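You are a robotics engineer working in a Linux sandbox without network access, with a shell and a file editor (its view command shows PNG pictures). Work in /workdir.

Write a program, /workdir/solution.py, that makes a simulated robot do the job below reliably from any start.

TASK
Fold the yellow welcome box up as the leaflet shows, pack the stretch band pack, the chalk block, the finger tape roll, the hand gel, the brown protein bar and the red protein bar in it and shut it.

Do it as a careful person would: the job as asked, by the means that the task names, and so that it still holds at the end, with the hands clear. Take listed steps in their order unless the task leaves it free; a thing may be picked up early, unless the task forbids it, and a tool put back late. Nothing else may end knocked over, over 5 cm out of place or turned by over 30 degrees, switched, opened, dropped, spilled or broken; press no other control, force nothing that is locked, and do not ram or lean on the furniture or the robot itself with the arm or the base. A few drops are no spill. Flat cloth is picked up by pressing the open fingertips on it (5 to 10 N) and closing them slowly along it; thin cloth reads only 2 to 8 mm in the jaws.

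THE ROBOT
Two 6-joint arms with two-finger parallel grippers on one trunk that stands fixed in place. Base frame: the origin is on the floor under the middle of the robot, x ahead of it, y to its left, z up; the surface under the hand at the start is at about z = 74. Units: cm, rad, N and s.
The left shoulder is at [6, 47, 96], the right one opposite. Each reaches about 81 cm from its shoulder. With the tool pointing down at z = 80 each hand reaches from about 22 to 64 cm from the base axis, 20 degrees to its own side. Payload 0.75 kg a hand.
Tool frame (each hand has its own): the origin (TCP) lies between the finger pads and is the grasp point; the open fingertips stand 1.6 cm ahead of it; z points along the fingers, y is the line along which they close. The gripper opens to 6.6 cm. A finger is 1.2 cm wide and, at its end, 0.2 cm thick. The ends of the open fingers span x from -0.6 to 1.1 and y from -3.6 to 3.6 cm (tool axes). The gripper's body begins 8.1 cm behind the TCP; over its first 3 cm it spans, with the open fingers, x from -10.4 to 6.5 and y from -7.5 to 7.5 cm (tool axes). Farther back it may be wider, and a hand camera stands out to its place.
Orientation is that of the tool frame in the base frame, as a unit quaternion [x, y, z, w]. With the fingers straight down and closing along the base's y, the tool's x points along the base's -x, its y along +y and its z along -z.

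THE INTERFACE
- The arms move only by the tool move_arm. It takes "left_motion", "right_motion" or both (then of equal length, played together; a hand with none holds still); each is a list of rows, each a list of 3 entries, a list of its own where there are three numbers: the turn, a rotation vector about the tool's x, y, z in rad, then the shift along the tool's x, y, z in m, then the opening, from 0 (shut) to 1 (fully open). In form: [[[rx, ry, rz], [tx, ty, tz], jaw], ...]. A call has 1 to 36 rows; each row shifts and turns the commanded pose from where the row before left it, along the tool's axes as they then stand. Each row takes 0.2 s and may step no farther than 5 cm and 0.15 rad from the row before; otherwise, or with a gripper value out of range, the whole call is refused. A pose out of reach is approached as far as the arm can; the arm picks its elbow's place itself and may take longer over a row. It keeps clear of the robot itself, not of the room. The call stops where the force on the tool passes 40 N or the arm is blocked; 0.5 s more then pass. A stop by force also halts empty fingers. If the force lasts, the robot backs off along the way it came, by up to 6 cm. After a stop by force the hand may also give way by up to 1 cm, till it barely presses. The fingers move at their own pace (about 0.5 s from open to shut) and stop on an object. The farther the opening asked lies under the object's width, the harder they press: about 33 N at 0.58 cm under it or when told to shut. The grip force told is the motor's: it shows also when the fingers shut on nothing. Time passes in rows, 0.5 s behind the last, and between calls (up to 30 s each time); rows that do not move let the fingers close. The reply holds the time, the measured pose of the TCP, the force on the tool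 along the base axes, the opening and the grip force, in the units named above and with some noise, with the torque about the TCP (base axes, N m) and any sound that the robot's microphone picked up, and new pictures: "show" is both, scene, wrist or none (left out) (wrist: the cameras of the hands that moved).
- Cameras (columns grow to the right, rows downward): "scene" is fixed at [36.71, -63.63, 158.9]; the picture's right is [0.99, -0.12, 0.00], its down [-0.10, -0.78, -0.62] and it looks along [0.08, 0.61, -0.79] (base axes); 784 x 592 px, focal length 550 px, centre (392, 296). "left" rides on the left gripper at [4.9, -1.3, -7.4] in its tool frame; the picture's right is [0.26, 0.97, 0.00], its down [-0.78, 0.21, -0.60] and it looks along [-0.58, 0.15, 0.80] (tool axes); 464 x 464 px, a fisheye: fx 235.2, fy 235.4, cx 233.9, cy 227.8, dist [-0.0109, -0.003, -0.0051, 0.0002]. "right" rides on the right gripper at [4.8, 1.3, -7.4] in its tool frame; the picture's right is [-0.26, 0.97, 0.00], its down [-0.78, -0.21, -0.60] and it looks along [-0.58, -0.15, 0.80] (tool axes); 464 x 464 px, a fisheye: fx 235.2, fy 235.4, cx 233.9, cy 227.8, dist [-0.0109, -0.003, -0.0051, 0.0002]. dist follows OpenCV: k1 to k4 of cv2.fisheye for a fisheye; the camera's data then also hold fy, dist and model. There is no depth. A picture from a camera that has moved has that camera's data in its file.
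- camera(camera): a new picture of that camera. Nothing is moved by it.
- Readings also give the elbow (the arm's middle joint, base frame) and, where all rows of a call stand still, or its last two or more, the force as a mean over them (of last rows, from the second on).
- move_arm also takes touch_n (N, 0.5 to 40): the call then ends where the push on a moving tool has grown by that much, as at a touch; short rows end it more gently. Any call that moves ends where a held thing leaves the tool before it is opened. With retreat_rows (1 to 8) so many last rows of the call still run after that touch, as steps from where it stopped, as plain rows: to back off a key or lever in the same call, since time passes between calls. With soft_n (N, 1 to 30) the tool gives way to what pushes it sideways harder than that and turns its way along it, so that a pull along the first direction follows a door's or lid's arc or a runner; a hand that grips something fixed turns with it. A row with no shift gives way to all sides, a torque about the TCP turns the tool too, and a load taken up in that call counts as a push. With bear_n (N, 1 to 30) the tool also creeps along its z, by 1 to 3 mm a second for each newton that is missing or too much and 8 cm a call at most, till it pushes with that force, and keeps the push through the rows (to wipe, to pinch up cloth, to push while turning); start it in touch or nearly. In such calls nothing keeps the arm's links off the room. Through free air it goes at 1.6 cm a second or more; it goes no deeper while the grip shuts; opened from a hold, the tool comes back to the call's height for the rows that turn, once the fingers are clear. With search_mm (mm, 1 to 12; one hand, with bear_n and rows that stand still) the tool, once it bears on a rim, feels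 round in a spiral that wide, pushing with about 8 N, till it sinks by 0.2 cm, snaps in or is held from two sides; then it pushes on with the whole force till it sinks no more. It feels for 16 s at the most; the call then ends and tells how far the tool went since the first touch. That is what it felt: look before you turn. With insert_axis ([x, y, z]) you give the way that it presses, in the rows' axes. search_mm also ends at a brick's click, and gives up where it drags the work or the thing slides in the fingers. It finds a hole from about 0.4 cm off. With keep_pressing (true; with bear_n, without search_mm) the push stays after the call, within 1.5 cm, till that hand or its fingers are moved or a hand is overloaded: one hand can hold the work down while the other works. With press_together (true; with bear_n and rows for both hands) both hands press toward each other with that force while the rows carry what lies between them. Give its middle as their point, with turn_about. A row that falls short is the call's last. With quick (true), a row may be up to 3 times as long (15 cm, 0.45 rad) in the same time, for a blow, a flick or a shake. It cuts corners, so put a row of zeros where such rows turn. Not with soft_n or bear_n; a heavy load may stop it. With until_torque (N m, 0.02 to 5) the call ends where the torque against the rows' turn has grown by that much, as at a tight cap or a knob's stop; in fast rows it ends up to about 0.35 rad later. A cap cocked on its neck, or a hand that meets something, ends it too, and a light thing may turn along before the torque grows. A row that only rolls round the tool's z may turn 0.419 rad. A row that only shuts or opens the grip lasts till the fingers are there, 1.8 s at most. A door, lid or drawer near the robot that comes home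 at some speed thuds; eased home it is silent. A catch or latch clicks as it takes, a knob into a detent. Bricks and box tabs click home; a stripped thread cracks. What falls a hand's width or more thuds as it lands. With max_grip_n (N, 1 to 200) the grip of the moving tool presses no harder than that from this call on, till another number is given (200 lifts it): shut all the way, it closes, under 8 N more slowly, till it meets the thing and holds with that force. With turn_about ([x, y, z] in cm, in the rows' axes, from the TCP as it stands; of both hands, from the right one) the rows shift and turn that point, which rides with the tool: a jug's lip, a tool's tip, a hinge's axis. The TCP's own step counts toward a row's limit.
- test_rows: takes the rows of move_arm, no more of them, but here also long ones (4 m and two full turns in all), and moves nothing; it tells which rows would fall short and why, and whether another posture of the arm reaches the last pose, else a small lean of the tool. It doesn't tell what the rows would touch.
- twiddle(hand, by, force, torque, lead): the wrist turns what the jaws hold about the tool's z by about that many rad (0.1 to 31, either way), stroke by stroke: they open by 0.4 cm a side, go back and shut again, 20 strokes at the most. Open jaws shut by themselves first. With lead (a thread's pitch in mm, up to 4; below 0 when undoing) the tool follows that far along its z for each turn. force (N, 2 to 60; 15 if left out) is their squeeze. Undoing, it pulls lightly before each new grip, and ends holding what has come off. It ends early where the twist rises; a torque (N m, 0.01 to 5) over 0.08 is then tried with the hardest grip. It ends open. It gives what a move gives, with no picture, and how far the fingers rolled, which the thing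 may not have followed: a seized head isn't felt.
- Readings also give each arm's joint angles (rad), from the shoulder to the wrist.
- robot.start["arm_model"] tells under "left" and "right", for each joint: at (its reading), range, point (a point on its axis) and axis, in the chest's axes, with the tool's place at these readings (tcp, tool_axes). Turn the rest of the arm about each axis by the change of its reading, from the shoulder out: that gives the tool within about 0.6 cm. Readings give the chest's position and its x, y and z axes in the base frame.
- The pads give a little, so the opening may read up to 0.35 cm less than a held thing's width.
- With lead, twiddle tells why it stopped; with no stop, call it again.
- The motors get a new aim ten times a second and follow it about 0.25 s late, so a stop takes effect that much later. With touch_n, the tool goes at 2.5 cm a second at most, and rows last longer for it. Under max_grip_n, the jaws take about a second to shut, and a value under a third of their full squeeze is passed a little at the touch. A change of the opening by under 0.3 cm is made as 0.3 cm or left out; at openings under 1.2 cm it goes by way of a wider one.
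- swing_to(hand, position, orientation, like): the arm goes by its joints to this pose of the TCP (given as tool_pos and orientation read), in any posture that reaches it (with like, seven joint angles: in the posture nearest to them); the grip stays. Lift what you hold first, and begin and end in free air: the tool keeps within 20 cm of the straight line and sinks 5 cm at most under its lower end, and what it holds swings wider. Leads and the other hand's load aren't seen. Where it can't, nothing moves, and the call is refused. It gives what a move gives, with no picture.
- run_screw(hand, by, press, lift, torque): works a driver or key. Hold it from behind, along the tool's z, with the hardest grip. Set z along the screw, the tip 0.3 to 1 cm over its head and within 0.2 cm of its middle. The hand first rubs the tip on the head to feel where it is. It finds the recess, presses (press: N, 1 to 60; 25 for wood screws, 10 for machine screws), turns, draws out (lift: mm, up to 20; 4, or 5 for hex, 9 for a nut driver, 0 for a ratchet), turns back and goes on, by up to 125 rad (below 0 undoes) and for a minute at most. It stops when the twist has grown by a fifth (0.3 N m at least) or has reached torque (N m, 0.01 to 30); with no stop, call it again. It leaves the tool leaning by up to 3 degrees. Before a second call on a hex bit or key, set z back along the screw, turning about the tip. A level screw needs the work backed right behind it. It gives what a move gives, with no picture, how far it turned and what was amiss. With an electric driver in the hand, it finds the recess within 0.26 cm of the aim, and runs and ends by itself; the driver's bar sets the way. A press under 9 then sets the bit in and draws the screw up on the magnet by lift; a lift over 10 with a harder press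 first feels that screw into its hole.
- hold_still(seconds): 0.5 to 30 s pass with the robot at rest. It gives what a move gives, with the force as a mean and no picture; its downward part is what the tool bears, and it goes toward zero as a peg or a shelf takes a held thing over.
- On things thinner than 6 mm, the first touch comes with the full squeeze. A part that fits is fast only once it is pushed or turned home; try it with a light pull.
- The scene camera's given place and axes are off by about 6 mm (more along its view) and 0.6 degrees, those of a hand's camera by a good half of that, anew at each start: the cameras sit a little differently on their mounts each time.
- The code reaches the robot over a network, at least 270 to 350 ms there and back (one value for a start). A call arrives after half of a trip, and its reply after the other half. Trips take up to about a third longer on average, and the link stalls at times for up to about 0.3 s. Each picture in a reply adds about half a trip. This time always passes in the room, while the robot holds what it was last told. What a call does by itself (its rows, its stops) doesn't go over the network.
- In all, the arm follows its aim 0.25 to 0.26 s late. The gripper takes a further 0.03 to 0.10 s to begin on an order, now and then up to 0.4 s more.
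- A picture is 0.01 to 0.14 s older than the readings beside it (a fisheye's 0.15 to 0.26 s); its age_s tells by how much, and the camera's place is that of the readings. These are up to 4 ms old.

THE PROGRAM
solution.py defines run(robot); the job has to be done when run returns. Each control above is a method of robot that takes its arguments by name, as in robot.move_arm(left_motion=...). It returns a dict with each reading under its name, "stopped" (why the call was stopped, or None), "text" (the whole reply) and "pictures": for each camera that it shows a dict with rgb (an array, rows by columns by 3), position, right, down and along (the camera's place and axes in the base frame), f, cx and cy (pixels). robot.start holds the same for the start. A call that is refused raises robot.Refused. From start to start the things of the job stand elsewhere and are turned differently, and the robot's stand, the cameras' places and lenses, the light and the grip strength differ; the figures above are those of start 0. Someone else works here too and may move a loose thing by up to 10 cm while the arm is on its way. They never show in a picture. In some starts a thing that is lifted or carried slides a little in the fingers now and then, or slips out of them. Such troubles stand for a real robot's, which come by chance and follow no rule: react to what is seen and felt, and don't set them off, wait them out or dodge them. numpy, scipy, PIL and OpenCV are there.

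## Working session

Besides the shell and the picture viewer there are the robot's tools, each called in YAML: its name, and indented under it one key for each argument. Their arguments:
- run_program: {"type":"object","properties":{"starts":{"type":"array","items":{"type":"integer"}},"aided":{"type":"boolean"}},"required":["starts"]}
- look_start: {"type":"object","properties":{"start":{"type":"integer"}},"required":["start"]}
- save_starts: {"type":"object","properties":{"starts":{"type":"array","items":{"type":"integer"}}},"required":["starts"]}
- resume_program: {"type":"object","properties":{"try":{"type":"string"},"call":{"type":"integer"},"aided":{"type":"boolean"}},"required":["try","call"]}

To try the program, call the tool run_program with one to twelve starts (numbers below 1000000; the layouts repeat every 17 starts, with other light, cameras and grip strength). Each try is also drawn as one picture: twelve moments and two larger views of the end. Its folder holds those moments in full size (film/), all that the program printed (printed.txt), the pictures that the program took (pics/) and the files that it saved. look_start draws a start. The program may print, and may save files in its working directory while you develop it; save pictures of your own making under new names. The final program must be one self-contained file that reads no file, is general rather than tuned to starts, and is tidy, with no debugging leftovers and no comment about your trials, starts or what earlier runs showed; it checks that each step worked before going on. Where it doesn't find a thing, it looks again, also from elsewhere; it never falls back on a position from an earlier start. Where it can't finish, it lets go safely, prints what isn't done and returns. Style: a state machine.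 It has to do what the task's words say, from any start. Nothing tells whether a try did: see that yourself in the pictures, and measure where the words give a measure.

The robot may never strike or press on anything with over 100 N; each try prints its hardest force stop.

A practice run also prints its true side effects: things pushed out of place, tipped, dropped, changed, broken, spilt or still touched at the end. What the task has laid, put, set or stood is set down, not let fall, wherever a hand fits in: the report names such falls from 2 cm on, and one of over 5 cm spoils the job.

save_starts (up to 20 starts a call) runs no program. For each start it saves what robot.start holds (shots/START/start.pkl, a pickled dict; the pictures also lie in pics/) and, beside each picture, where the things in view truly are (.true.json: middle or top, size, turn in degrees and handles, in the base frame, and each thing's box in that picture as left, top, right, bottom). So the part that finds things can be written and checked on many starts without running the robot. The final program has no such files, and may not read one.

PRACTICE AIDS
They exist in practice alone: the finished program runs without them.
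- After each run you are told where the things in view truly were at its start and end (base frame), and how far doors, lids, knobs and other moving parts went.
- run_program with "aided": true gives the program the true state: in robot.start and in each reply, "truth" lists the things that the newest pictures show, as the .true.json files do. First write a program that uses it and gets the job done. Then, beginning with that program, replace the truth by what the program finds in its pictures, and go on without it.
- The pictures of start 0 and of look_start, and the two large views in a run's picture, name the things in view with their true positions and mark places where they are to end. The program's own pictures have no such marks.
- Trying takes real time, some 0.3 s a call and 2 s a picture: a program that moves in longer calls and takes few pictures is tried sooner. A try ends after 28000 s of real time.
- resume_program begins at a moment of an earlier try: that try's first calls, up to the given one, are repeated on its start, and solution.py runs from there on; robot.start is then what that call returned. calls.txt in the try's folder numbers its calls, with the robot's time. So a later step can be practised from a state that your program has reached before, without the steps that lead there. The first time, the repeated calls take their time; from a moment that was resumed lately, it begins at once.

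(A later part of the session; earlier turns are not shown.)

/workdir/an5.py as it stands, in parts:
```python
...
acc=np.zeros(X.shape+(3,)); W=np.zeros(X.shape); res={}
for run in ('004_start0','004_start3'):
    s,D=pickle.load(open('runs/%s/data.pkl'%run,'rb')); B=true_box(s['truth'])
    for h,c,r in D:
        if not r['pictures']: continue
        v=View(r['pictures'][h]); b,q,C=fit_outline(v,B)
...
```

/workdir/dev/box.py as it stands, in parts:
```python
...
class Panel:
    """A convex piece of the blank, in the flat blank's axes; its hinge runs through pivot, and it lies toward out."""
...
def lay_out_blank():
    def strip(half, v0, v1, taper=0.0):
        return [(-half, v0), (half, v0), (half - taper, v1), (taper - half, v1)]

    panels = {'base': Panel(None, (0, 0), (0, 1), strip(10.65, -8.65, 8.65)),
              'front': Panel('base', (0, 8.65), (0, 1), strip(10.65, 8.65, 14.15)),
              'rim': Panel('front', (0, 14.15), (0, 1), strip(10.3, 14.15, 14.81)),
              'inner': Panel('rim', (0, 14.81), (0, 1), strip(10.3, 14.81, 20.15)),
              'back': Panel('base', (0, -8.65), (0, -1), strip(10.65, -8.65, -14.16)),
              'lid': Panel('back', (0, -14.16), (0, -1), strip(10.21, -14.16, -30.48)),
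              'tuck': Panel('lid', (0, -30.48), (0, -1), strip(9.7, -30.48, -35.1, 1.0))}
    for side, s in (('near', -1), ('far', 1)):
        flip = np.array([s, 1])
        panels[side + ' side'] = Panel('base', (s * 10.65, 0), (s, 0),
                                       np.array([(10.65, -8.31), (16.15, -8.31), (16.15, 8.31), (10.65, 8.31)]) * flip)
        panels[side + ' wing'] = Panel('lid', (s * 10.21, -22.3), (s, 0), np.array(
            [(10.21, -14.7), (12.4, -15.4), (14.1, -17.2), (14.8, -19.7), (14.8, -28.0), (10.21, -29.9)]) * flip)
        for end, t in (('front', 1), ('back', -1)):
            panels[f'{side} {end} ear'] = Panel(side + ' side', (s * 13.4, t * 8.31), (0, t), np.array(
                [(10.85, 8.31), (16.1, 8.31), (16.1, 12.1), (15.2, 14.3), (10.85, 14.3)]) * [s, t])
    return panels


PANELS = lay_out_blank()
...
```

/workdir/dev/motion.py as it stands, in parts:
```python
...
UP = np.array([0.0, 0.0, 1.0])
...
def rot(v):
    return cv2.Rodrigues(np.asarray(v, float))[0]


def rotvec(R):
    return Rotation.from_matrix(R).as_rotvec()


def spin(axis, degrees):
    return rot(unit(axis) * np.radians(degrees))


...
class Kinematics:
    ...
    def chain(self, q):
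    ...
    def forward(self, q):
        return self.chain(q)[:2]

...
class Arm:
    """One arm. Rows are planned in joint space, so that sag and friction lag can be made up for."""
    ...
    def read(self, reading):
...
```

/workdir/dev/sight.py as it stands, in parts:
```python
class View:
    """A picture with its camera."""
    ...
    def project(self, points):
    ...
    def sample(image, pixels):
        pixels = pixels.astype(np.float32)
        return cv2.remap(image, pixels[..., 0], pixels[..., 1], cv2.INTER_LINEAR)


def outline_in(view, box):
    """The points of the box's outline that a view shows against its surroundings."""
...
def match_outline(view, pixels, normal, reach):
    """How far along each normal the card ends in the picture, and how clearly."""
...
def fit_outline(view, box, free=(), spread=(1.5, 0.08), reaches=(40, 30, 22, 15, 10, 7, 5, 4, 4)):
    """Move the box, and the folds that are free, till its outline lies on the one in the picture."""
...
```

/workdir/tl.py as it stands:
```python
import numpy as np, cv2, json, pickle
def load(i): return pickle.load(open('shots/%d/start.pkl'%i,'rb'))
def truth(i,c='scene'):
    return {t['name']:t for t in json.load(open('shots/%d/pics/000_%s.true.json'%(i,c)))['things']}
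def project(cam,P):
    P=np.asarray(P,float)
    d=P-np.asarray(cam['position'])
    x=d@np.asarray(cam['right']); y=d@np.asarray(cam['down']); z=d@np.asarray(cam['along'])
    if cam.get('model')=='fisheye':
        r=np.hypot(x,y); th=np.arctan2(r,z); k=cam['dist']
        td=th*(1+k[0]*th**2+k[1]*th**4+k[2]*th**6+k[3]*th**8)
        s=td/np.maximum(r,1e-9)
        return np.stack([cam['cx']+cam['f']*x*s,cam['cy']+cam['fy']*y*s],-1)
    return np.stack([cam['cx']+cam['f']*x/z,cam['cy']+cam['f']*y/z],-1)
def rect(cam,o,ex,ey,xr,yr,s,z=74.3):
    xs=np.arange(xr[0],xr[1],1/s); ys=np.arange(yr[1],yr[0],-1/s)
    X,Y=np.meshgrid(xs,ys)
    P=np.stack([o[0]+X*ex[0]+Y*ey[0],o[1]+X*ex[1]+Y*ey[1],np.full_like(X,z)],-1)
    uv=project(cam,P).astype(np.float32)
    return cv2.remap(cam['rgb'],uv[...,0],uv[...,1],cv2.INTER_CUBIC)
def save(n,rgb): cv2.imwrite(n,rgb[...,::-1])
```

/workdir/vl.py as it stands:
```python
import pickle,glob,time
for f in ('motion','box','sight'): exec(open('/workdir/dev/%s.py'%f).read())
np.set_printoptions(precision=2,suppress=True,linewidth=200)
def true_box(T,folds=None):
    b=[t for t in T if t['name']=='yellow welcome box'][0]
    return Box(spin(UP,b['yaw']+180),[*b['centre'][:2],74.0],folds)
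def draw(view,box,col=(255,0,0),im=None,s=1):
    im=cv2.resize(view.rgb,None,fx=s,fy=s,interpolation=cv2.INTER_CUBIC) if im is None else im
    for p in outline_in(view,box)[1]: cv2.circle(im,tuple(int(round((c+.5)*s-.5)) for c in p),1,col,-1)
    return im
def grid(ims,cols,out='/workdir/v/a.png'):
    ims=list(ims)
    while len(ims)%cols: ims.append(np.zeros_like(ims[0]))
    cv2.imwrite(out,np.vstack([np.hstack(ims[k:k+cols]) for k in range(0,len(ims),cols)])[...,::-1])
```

View /workdir/v/a.png

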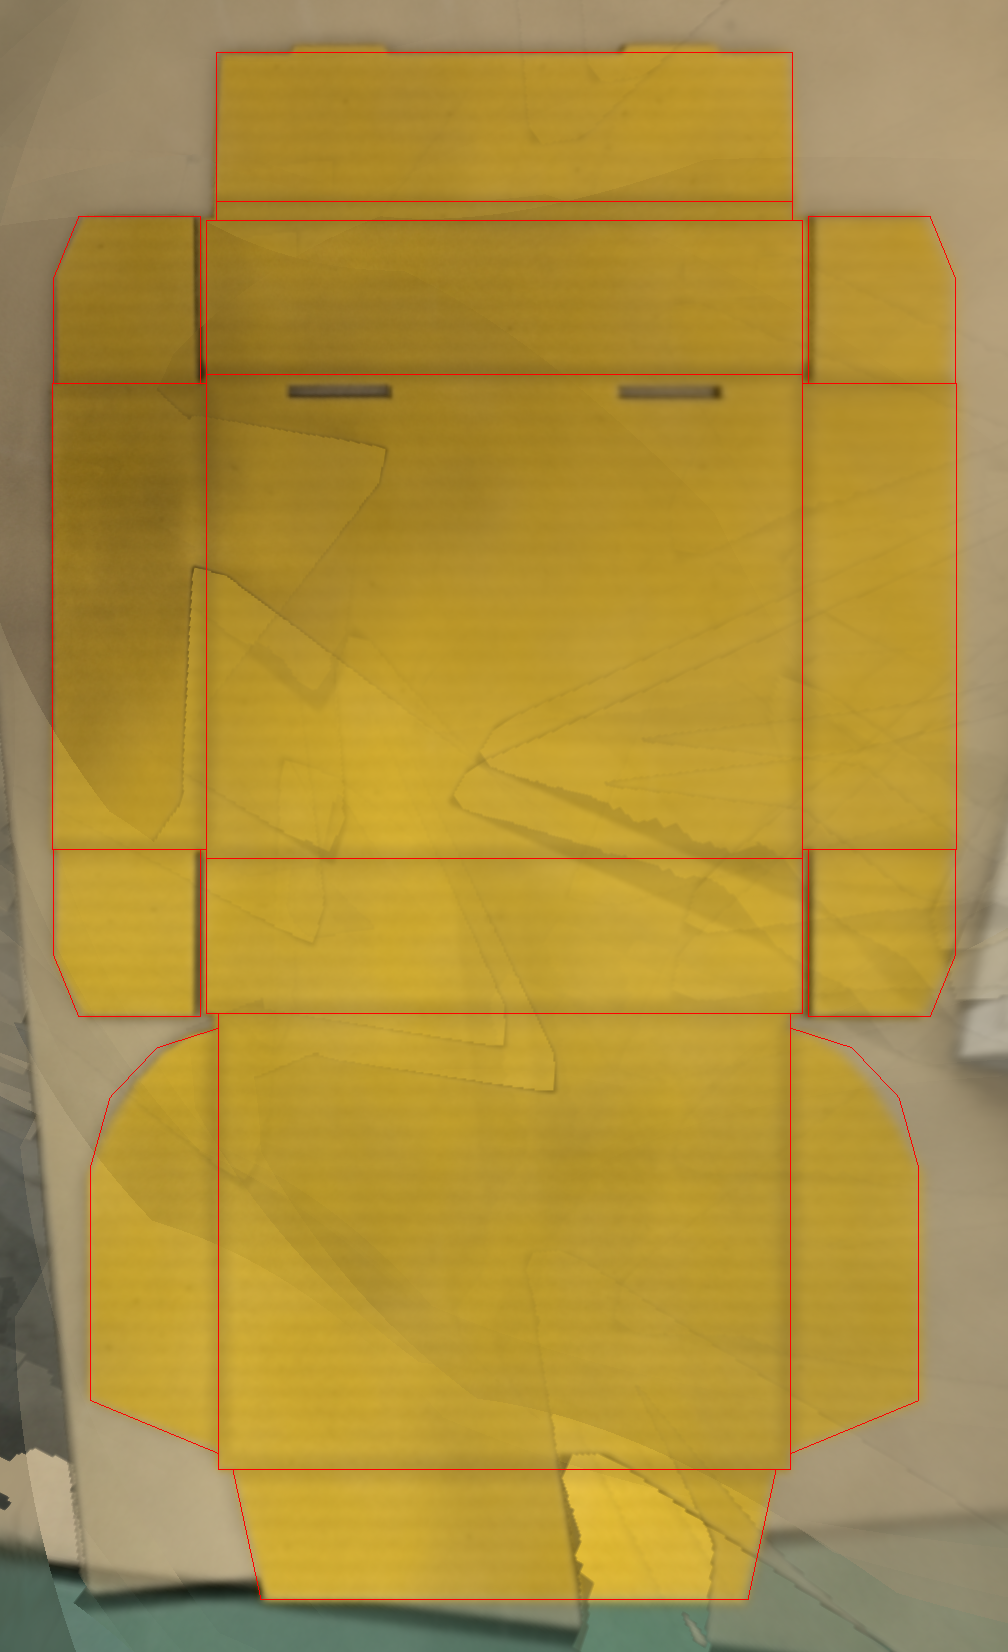

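```bash
cd /workdir && python3 - <<'E'
import re
s=open('dev/box.py').read()
s=s.replace("[(10.21, -14.7), (12.4, -15.4), (14.1, -17.2), (14.8, -19.7), (14.8, -28.0), (10.21, -29.9)]","[(10.21, -14.7), (12.2, -15.4), (13.3, -16.5), (14.2, -18.0), (14.8, -19.8), (14.8, -28.0), (10.21, -29.9)]")
s=s.replace("[(10.85, 8.31), (16.1, 8.31), (16.1, 12.1), (15.2, 14.3), (10.85, 14.3)]","[(11.0, 8.31), (16.1, 8.31), (16.1, 12.1), (15.2, 14.3), (11.0, 14.3)]")
s=s.replace("strip(10.65, 8.65, 14.15)","strip(10.8, 8.65, 14.15)").replace("strip(10.65, -8.65, -14.16)","strip(10.8, -8.65, -14.16)")
s=s.replace("""        for end, t in""","""        panels[side + ' tab'] = Panel('inner', (s * 6.0, 20.15), (0, 1),
                                      np.array([(4.2, 20.15), (7.7, 20.15), (7.5, 20.45), (4.4, 20.45)]) * flip)
        for end, t in""")
open('dev/box.py','w').write(s)
E
cat > an6.py <<'E'
from vl import *
res={}
for run in ('004_start0','004_start3'):
    s,D=pickle.load(open('runs/%s/data.pkl'%run,'rb')); B=true_box(s['truth'])
    for h,c,r in D:
        if not r['pictures']: continue
        v=View(r['pictures'][h]); b,q,C=fit_outline(v,B)
        if np.sqrt(np.diag(C))[:3].max()>0.45: continue
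        P,px,n,own,size=outline_in(v,b); m,cl=match_outline(v,px,n,4)
        loc=(P-b.p)@b.R; eye=(v.eye-b.p)@b.R
        for k in np.where(cl>0.5)[0]:
            pan=PANELS[own[k]]; e=np.argmin(np.abs(pan.normals@loc[k,:2]-pan.offsets)); N=np.r_[pan.normals[e],0]
            g=(v.project(P[k]+b.R@N*0.01)-px[k])@n[k]/0.01
            if g>6: res.setdefault((own[k].replace('near ','').replace('far ',''),tuple(np.round([abs(N[0]),N[1]],2))),[]).append((m[k]/g,(eye-loc[k])@N>0,m[k]))
for k,a in sorted(res.items()):
    a=np.array(a); o=a[:,1]>0
    print(k[0],np.array(k[1]),'from inside n=%d %.3f'%((~o).sum(),np.median(a[~o,0]) if (~o).any() else 9),'outside n=%d %.3f'%(o.sum(),np.median(a[o,0]) if o.any() else 9),'px sd %.2f'%a[:,2].std())
E
python3 an6.py
```

```text
back [ 0. -1.] from inside n=4 0.046 outside n=10 0.112 px sd 0.77
back ear [ 0. -1.] from inside n=119 -0.012 outside n=137 0.005 px sd 0.42
back ear [ 0.93 -0.38] from inside n=74 -0.084 outside n=16 -0.080 px sd 0.59
back ear [ 1. -0.] from inside n=188 -0.112 outside n=34 -0.096 px sd 0.42
front [0. 1.] from inside n=17 0.129 outside n=10 0.174 px sd 0.52
front ear [ 0. -1.] from inside n=1 0.481 outside n=0 9.000 px sd 0.00
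front ear [0. 1.] from inside n=141 0.003 outside n=146 0.017 px sd 0.29
front ear [0.93 0.38] from inside n=73 -0.094 outside n=8 -0.039 px sd 0.57
front ear [ 1. -0.] from inside n=129 -0.099 outside n=42 -0.102 px sd 0.42
inner [0. 1.] from inside n=262 0.009 outside n=217 0.002 px sd 0.99
inner [ 1. -0.] from inside n=191 -0.022 outside n=142 -0.016 px sd 0.85
lid [ 0. -1.] from inside n=17 0.033 outside n=0 9.000 px sd 1.21
lid [ 1. -0.] from inside n=44 0.095 outside n=17 0.237 px sd 1.18
rim [ 1. -0.] from inside n=18 0.105 outside n=17 0.162 px sd 0.62
side [ 0. -1.] from inside n=1 0.289 outside n=0 9.000 px sd 0.00
side [0. 1.] from inside n=3 0.195 outside n=1 0.015 px sd 0.93
side [ 1. -0.] from inside n=846 0.017 outside n=167 0.021 px sd 0.28
tab [0. 1.] from inside n=83 -0.012 outside n=72 -0.012 px sd 0.19
tuck [ 0. -1.] from inside n=182 0.013 outside n=0 9.000 px sd 0.53
tuck [ 0.98 -0.21] from inside n=75 -0.057 outside n=18 -0.041 px sd 0.49
wing [0.33 0.94] from inside n=48 -0.019 outside n=47 0.039 px sd 1.26
wing [ 0.38 -0.92] from inside n=105 -0.050 outside n=0 9.000 px sd 0.37
wing [0.71 0.71] from inside n=72 -0.266 outside n=45 -0.123 px sd 0.81
wing [0.86 0.51] from inside n=54 -0.276 outside n=34 -0.123 px sd 0.79
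wing [0.95 0.32] from inside n=38 -0.123 outside n=32 -0.044 px sd 0.78
wing [ 1. -0.] from inside n=209 0.088 outside n=46 0.079 px sd 0.29
```

```bash
cd /workdir && python3 - <<'E'
s=open('dev/box.py').read()
s=s.replace("(12.2, -15.4), (13.3, -16.5), (14.2, -18.0), (14.8, -19.8), (14.8, -28.0)","(12.05, -15.4), (13.1, -16.6), (14.05, -18.15), (14.88, -20.2), (14.88, -27.9)")
s=s.replace("(16.1, 8.31), (16.1, 12.1), (15.2, 14.3)","(16.0, 8.31), (16.0, 12.1), (15.12, 14.3)")
open('dev/box.py','w').write(s)
E
cat > an7.py <<'E'
from vl import *
import tl
ims=[]
for i in (0,1,2,3,4,5,7,8):
    s=tl.load(i); row=[]
    for h in ('left','right'):
        v=View(s['pictures'][h]); Rt=Rotation.from_quat(s[h+'_orientation']).as_matrix(); p=np.array(s[h+'_tool_pos'])
        print(i,h,(v.eye-p)@Rt,v.focal,v.centre,s[h+'_opening'])
        for y in (-3.35,3.35):
            pts=v.project(p+np.array([[0.8,y,1.6],[-0.35,y,1.6]])@Rt.T); c=np.round(pts[0]).astype(int)
            im=cv2.resize(v.rgb[c[1]-20:c[1]+30,c[0]-25:c[0]+25],None,fx=4,fy=4,interpolation=cv2.INTER_CUBIC)
            im=(255*(im/255.)**0.6).astype(np.uint8)
            for q in pts: cv2.circle(im,tuple(np.round((q-c+[25.5,20.5])*4).astype(int)),2,(255,0,0),-1)
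            ims.append(im)
grid(ims,8)
E
python3 an7.py
```

```text
0 left [ 4.87 -1.37 -7.4 ] [235.2 235.4] [233.9 227.8] 6.6
0 right [ 4.82  1.36 -7.34] [235.2 235.4] [233.9 227.8] 6.6
1 left [ 4.85 -1.35 -7.37] [235.2 235.4] [233.9 227.8] 6.61
1 right [ 4.92  1.34 -7.3 ] [235.2 235.4] [233.9 227.8] 6.61
2 left [ 4.93 -1.31 -7.4 ] [235.2 235.4] [233.9 227.8] 6.61
2 right [ 4.84  1.31 -7.35] [235.2 235.4] [233.9 227.8] 6.61
3 left [ 4.86 -1.35 -7.42] [235.2 235.4] [233.9 227.8] 6.6
3 right [ 4.85  1.33 -7.37] [235.2 235.4] [233.9 227.8] 6.6
4 left [ 4.91 -1.25 -7.38] [235.2 235.4] [233.9 227.8] 6.6
4 right [ 4.83  1.24 -7.33] [235.2 235.4] [233.9 227.8] 6.6
5 left [ 4.9  -1.28 -7.4 ] [235.2 235.4] [233.9 227.8] 6.6
5 right [ 4.81  1.27 -7.33] [235.2 235.4] [233.9 227.8] 6.6
7 left [ 4.91 -1.32 -7.41] [235.2 235.4] [233.9 227.8] 6.61
7 right [ 4.83  1.3  -7.37] [235.2 235.4] [233.9 227.8] 6.61
8 left [ 4.88 -1.35 -7.39] [235.2 235.4] [233.9 227.8] 6.6
8 right [ 4.85  1.37 -7.33] [235.2 235.4] [233.9 227.8] 6.6
```

View /workdir/v/a.png

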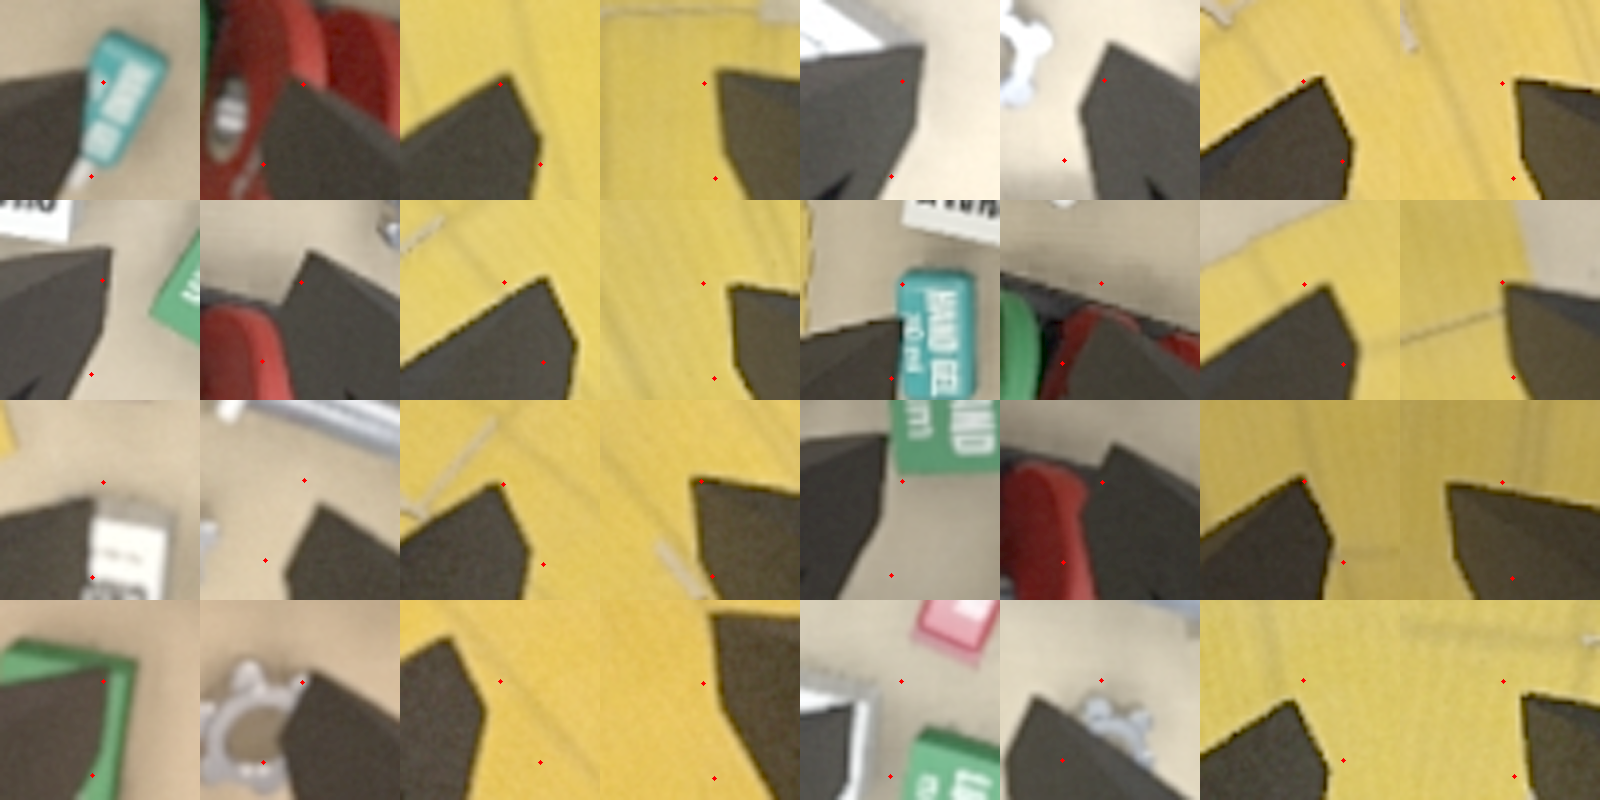

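```bash
cd /workdir && cat > an8.py <<'E'
from vl import *
import tl
from scipy.optimize import least_squares
from scipy.ndimage import map_coordinates
def poly(par,s):
    ax,ay,az,bx,by,ox,oy,ix,iy=par
    return np.array([[ax+ox,s*(ay+oy),az-1.5],[ax,s*ay,az],[bx,s*by,az],[bx-ix,s*(by+iy),az-1.5]])
par0=np.array([0.85,3.33,1.6,-0.35,3.3,0.47,0.6,0.47,0.13])
def samples(par,s):
    P=poly(par,s); t=np.linspace(0.15,0.85,8)[:,None]
    return np.vstack([a+(b-a)*t for a,b in zip(P[:-1],P[1:])]),np.vstack([np.tile(b-a,(8,1)) for a,b in zip(P[:-1],P[1:])])
obs=[]
def views():
    for i in range(17):
        s=tl.load(i)
        for h in ('left','right'): yield s,h
for r,h in views():
    v=View(r['pictures'][h]); Rt=Rotation.from_quat(r[h+'_orientation']).as_matrix(); p=np.array(r[h+'_tool_pos'])
    v.eye=(v.eye-p)@Rt; v.R=Rt.T@v.R; g=v.rgb.astype(float).max(-1); g=cv2.GaussianBlur(g,(0,0),0.7); o=[]
    for s in (-1,1):
        P,T=samples(par0,s); px=v.project(P); t=v.project(P+T*0.01)-px; t/=np.linalg.norm(t,axis=1)[:,None]; n=t[:,::-1]*[1,-1]*-s
        S=np.stack(np.meshgrid(np.arange(-24,25),np.arange(-24,25)),-1).reshape(-1,1,2)
        f=lambda q: map_coordinates(np.log(g+20),[q[...,1],q[...,0]],order=1)
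        sc=np.minimum(f(px+S+n*2)-f(px+S-n*2),0.7).mean(1); b=np.argmax(sc); c=px+S[b]
        d=np.arange(-3,3.01,0.1); pr=map_coordinates(g,[c[:,1,None]+n[:,1,None]*d,c[:,0,None]+n[:,0,None]*d],order=1)
        mid=(pr[:,:1]+pr[:,-1:])/2; e=d[np.argmin(np.abs(pr-mid),1)]
        o.append((sc[b],c+n*e[:,None],n))
    if min(o[0][0],o[1][0])>0.6: obs.append((v,o,h))
print(len(obs),sum(h=='left' for _,_,h in obs))
def res(x):
    out=[]
    for k,(v,o,h) in enumerate(obs):
        d=x[9+3*k:12+3*k]
        for s,(_,c,n) in zip((-1,1),o):
            P,T=samples(x[:9],s); px=v.project(P-d); t=v.project(P-d+T*0.01)-px; t/=np.linalg.norm(t,axis=1)[:,None]
            out.append(((px-c)*t[:,::-1]*[1,-1]).sum(1)/0.5)
        out.append(d/0.3)
    return np.concatenate(out+[[(x[4]-3.3)/0.01]])
r=least_squares(res,np.r_[par0,np.zeros(3*len(obs))],loss='soft_l1')
print(r.x[:9]); D=r.x[9:].reshape(-1,3); print(D.mean(0),D.std(0),np.abs(r.fun).mean()*0.5)
E
python3 an8.py
```

```text
25 9
[ 0.95  3.29  1.59 -0.11  3.3   0.21  1.03  0.51  0.13]
[-0.01 -0.02  0.03] [0.32 0.21 0.32] 0.2257076963588175
```

```bash
cd /workdir && cat >> dev/sight.py <<'E'


def find_mount(picture, arm):
    """How far the hand camera sits from its given place (tool axes), told by the open fingertips; None if unseen."""
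    view = View(picture)
    view.eye, view.R = (view.eye - arm.p) @ arm.R, arm.R.T @ view.R
    shade = np.log(cv2.GaussianBlur(view.rgb.max(-1).astype(np.float32), (0, 0), 0.7) + 20)
    shifts = np.stack(np.meshgrid(*[np.arange(-28, 28.1, 0.5)] * 2), -1).reshape(-1, 1, 2)
    slopes, found = [], []
    for side in (-1, 1):
        corners = (FINGER_END + [0, arm.opening / 2, 0]) * [1, side, 1]
        points = np.vstack([np.linspace(a, b, 10)[1:-1] for a, b in zip(corners[:-1], corners[1:])])
        pixels = view.project(points)
        along = view.project(points + np.repeat(np.diff(corners, axis=0), 8, 0) * 0.01) - pixels
        normal = along[:, ::-1] * [-side, side] / np.linalg.norm(along, axis=1)[:, None]
        light = np.exp(shade)
        outside, inside = (view.sample(light, pixels + shifts + normal * k) for k in (1.2, -1.2))
        contrast = (outside - inside).mean(1)
        best = np.argmax(contrast)
        if np.percentile(np.log(outside[best] / inside[best]), 20) < 0.3:
            return None
        found.append(shifts[best, 0])
        slopes.append(np.stack([(view.project(points - e * 0.1) - pixels).mean(0) / 0.1 for e in np.eye(3)], 1))
    return np.linalg.lstsq(np.vstack(slopes), np.concatenate(found), rcond=None)[0]
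E
python3 - <<'E'
s=open('/workdir/dev/sight.py').read()
s=s.replace("""    shade = np.log(cv2.GaussianBlur(view.rgb.max(-1).astype(np.float32), (0, 0), 0.7) + 20)
""","""    light = cv2.GaussianBlur(view.rgb.max(-1).astype(np.float32), (0, 0), 0.7) + 20
""").replace("""        light = np.exp(shade)
""","")
s=s.replace("def find_mount","FINGER_END = np.array([[1.16, 1.03, 0.1], [0.95, 0.0, 1.6], [-0.1, 0.0, 1.6], [-0.61, 0.13, 0.1]])\n\n\ndef find_mount")
open('/workdir/dev/sight.py','w').write(s)
E
cat > an9.py <<'E'
from vl import *
from scipy.optimize import least_squares
for run in ('004_start0','004_start3'):
    s,D=pickle.load(open('runs/%s/data.pkl'%run,'rb')); B=true_box(s['truth'])
    for hand in ('right','left'):
        a=Arm(hand,s); M=[]; obs=[]; prev=a.q_read; sense=np.zeros(6)
        for h,c,r in D:
            if h==hand and r['pictures']:
                a.read(r); m=find_mount(r['pictures'][h],a)
                if m is not None: M.append(m)
        m=np.median(M,0); print(run,hand,'mount',m,np.std(M,0),len(M))
        for h,c,r in D:
            if h!=hand: continue
            a.read(r); sense=np.clip(sense+(a.q_read-prev)/0.01,-1,1); prev=a.q_read
            if not r['pictures']: continue
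            v=View(r['pictures'][h]); v.eye+=a.R@m; b,q,C=fit_outline(v,B)
            obs.append((a.q_read,a.R,a.p,v.eye,b,np.linalg.cholesky(np.linalg.inv(C[:6,:6]/4+np.diag([.05]*3+[.002]*3)**2)).T,sense))
        def grav(q):
            R,p,ax,pt=a.kin.chain(q); com=[(pt[1]+pt[2])/2,(pt[2]+pt[4])/2,p-R[:,2]*11-R[:,0]*1.5]; ms=[0.9,1.0,0.9]
            first=[0,0,1,1,2,2]
            return np.array([sum(ms[k]*np.cross(com[k]-pt[j],-UP)@ax[j] for k in range(first[j],3)) for j in range(6)])/10
        G=[grav(o[0]) for o in obs]
        for name,sd in (('offsets',[.03]*6+[1e-5]*12+[1e-5]*6),('+sag',[.03]*6+[.01]*6+[1e-5]*12),('+lash',[.03]*6+[.01]*6+[.01]*6+[1e-5]*6),('+signG',[.03]*6+[.01]*6+[1e-5]*6+[.01]*6)):
            sd=np.r_[sd,[0.006]*3,0.05,0.05,0.005]
            def res(x,raw=False):
                x=x*sd; out=[]
                for (q,R,p,eye,b,L,se),g in zip(obs,G):
                    R1,p1=a.kin.forward(q+x[:6]+x[6:12]*g+x[12:18]*se+x[18:24]*np.tanh(g/0.1)); R1=R1@rot(x[24:27])
                    E=R@R1.T; Bt=Box(spin(UP,np.degrees(x[29]))@B.R,B.p+[x[27],x[28],0])
                    Rp=E@Bt.R; pp=p+E@(Bt.p-p1); w=rotvec(b.R@Rp.T); t=b.p-eye-rot(w)@(pp-eye)
                    out.append(np.r_[t,w] if raw else L@np.r_[t,w])
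                return np.array(out) if raw else np.r_[np.concatenate(out),x/sd]
            r=least_squares(res,np.zeros(30),loss='soft_l1'); e=res(r.x,True); x=r.x*sd
            print('  ',name,'cost %.0f'%r.cost,'t',np.sqrt((e[:,:3]**2).mean(0)),'w',np.degrees(np.sqrt((e[:,3:]**2).mean(0))),'dq',np.degrees(x[:6]),np.degrees(x[6:12]) if name=='+sag' else np.degrees(x[12:18]+x[18:24]))
E
python3 an9.py
```

```text
004_start0 right mount [-0.01 -0.11  0.04] [0.03 0.03 0.02] 18
   offsets cost 30 t [0.08 0.08 0.06] w [0.12 0.15 0.11] dq [-0.65  0.01  0.08  0.77  1.16 -3.29] [-0. -0. -0. -0. -0. -0.]
   +sag cost 29 t [0.08 0.08 0.07] w [0.12 0.14 0.09] dq [-0.65 -0.09  0.12  0.75  1.09 -3.3 ] [-0.    0.01 -0.   -0.25  0.24  0.06]
   +lash cost 27 t [0.07 0.08 0.06] w [0.13 0.14 0.08] dq [-0.65 -0.05  0.16  0.75  1.09 -3.29] [-0.02 -0.04 -0.05 -0.01 -0.03 -0.02]
   +signG cost 28 t [0.08 0.08 0.07] w [0.12 0.14 0.1 ] dq [-0.66 -0.05  0.18  0.75  1.14 -3.29] [-0.   -0.01  0.02  0.07  0.14  0.07]
004_start0 left mount [0.06 0.1  0.05] [0.04 0.04 0.02] 18
   offsets cost 33 t [0.15 0.11 0.11] w [0.11 0.24 0.14] dq [ 0.7  -0.07  0.16 -1.76 -0.86 -1.  ] [-0.  0. -0. -0.  0. -0.]
   +sag cost 30 t [0.14 0.11 0.09] w [0.13 0.23 0.13] dq [ 0.7  -0.55  0.58 -1.77 -0.95 -0.98] [-0.    0.05 -0.09 -0.37  0.11 -0.11]
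   +lash cost 29 t [0.14 0.11 0.09] w [0.14 0.23 0.12] dq [ 0.71 -0.52  0.49 -1.78 -0.95 -0.98] [-0.01  0.01  0.   -0.04  0.    0.  ]
   +signG cost 29 t [0.14 0.11 0.09] w [0.14 0.24 0.13] dq [ 0.7  -0.49  0.49 -1.77 -0.98 -0.99] [-0.   -0.05  0.05 -0.11 -0.   -0.07]
004_start3 right mount [ 0.34 -0.1  -0.25] [0.03 0.02 0.02] 18
   offsets cost 16 t [0.1  0.08 0.04] w [0.11 0.12 0.16] dq [-0.93 -0.41  0.21  2.45  0.52 -1.38] [-0. -0.  0. -0.  0. -0.]
   +sag cost 15 t [0.1  0.08 0.05] w [0.12 0.13 0.16] dq [-0.93 -0.62  0.22  2.46  0.52 -1.41] [-0.    0.02  0.    0.12  0.16 -0.13]
   +lash cost 14 t [0.1  0.07 0.05] w [0.11 0.14 0.16] dq [-0.93 -0.69  0.2   2.45  0.52 -1.42] [-0.02 -0.01  0.01 -0.01  0.02 -0.  ]
   +signG cost 13 t [0.08 0.08 0.05] w [0.1  0.13 0.14] dq [-0.92 -0.57  0.17  2.47  0.45 -1.43] [-0.   -0.06  0.02  0.06  0.24 -0.07]
004_start3 left mount [ 0.4  -0.15  0.23] [0.03 0.03 0.02] 18
   offsets cost 20 t [0.11 0.08 0.16] w [0.16 0.37 0.18] dq [-1.14 -0.35  0.08  3.57  0.1  -0.92] [ 0.  0. -0. -0.  0. -0.]
   +sag cost 19 t [0.11 0.08 0.15] w [0.15 0.37 0.18] dq [-1.14 -0.63 -0.03  3.54  0.1  -0.9 ] [-0.    0.02  0.05 -0.09 -0.1  -0.19]
   +lash cost 16 t [0.12 0.08 0.15] w [0.17 0.38 0.19] dq [-1.13 -0.69  0.04  3.52  0.04 -0.85] [ 0.04 -0.   -0.01 -0.03 -0.02 -0.01]
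   +signG cost 18 t [0.11 0.08 0.15] w [0.16 0.37 0.17] dq [-1.13 -0.57 -0.06  3.51  0.06 -0.89] [ 0.   -0.06 -0.01  0.03 -0.   -0.13]
```

```bash
cd /workdir && python3 - <<'E'
import pickle
L=pickle.load(open('runs/010_start0/log.pkl','rb'))
for k in (46,47): print(k,L[k]['text'][:900],'\n',[x for x in L[k] if x not in L[45]])
print(L[47].keys())
E
sed -n 50,62p runs/010_start0/calls.txt | cut -c1-200
```

```text
46 time_s: 98.7
left_tool_pos: [32.89, -0.9, 80.06]
left_orientation: [0.8, 0.594, 0.05, 0.07]
left_wrist_force: [-5.2, 8.8, 1.8]
left_torque: [-0.08, -0.04, 0.03]
left_opening: 0.0
left_gripper_force: 25.8
left_joint angles: [1.105, 0.789, 0.0, 1.236, -0.147, 1.0, -0.689]
left_elbow: [17.49, 24.2, 112.9]
right_tool_pos: [46.26, -5.14, 76.31]
right_orientation: [-0.384, 0.904, 0.076, 0.174]
right_wrist_force: [-4.3, -3.7, 14.2]
right_torque: [-0.12, 0.14, -0.06]
right_opening: 0.0
right_gripper_force: 24.5
right_joint angles: [0.803, 0.824, 0.0, 1.358, 0.005, 0.579, -0.003]
right_elbow: [24.1, -28.22, 112.01]
left joints allow a turn about the tool's z of: [2.269, -0.698]
chest position: [-0.03, -0.0, 95.99]
chest axes: [[1.0, 0.0, 0.0003], [0.0, 1.0, 0.0], [-0.0003, 0.0, 1.0]] 
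 []
47 time_s: 101.1
left_tool_pos: [35.93, -1.9, 79.08]
left_orientation: [0.8, 0.594, 0.05, 0.07]
left_wrist_force: [-6.3, 9.9, 2.2]
left_torque: [-0.1, -0.03, 0.08]
left_opening: 0.0
left_gripper_force: 26.5
left_joint angles: [1.063, 0.892, 0.0, 1.07, -0.134, 1.058, -0.744]
left_elbow: [19.19, 23.3, 110.19]
left hand out of reach, approached as far as the arm can: row 7 (row 7: the arm would meet the other arm; short by 0.5 cm and 0.0 rad)
right_tool_pos: [46.26, -5.14, 76.31]
right_orientation: [-0.384, 0.904, 0.076, 0.174]
right_wrist_force: [-5.2, -3.8, 14.9]
right_torque: [-0.13, 0.18, -0.02]
right_opening: 0.0
right_gripper_force: 24.2
right_joint angles: [0.803, 0.824, 0.0, 1.358, 0.005, 0.579, -0.003]
right_elbow: [24.1, -28.22, 112.01]
left joints allow a turn about the tool's z of: [0.0, -0.349]
chest position: [-0.03, -0.0, 95.99]
chest axes: [[1.0, 0.0, 0.0003], [0.0, 1.0, 0.0],  
 ['left hand out of reach, approached as far as the arm can']
dict_keys(['stopped', 'text', 'time_s', 'left_tool_pos', 'left_orientation', 'left_wrist_force', 'left_torque', 'left_opening', 'left_gripper_force', 'left_joint angles', 'left_elbow', 'left hand out of reach, approached as far as the arm can', 'right_tool_pos', 'right_orientation', 'right_wrist_force', 'right_torque', 'right_opening', 'right_gripper_force', 'right_joint angles', 'right_elbow', "left joints allow a turn about the tool's z of", 'chest position', 'chest axes', 'truth', 'pictures', 'aim'])
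50 108.0 s move_arm
```

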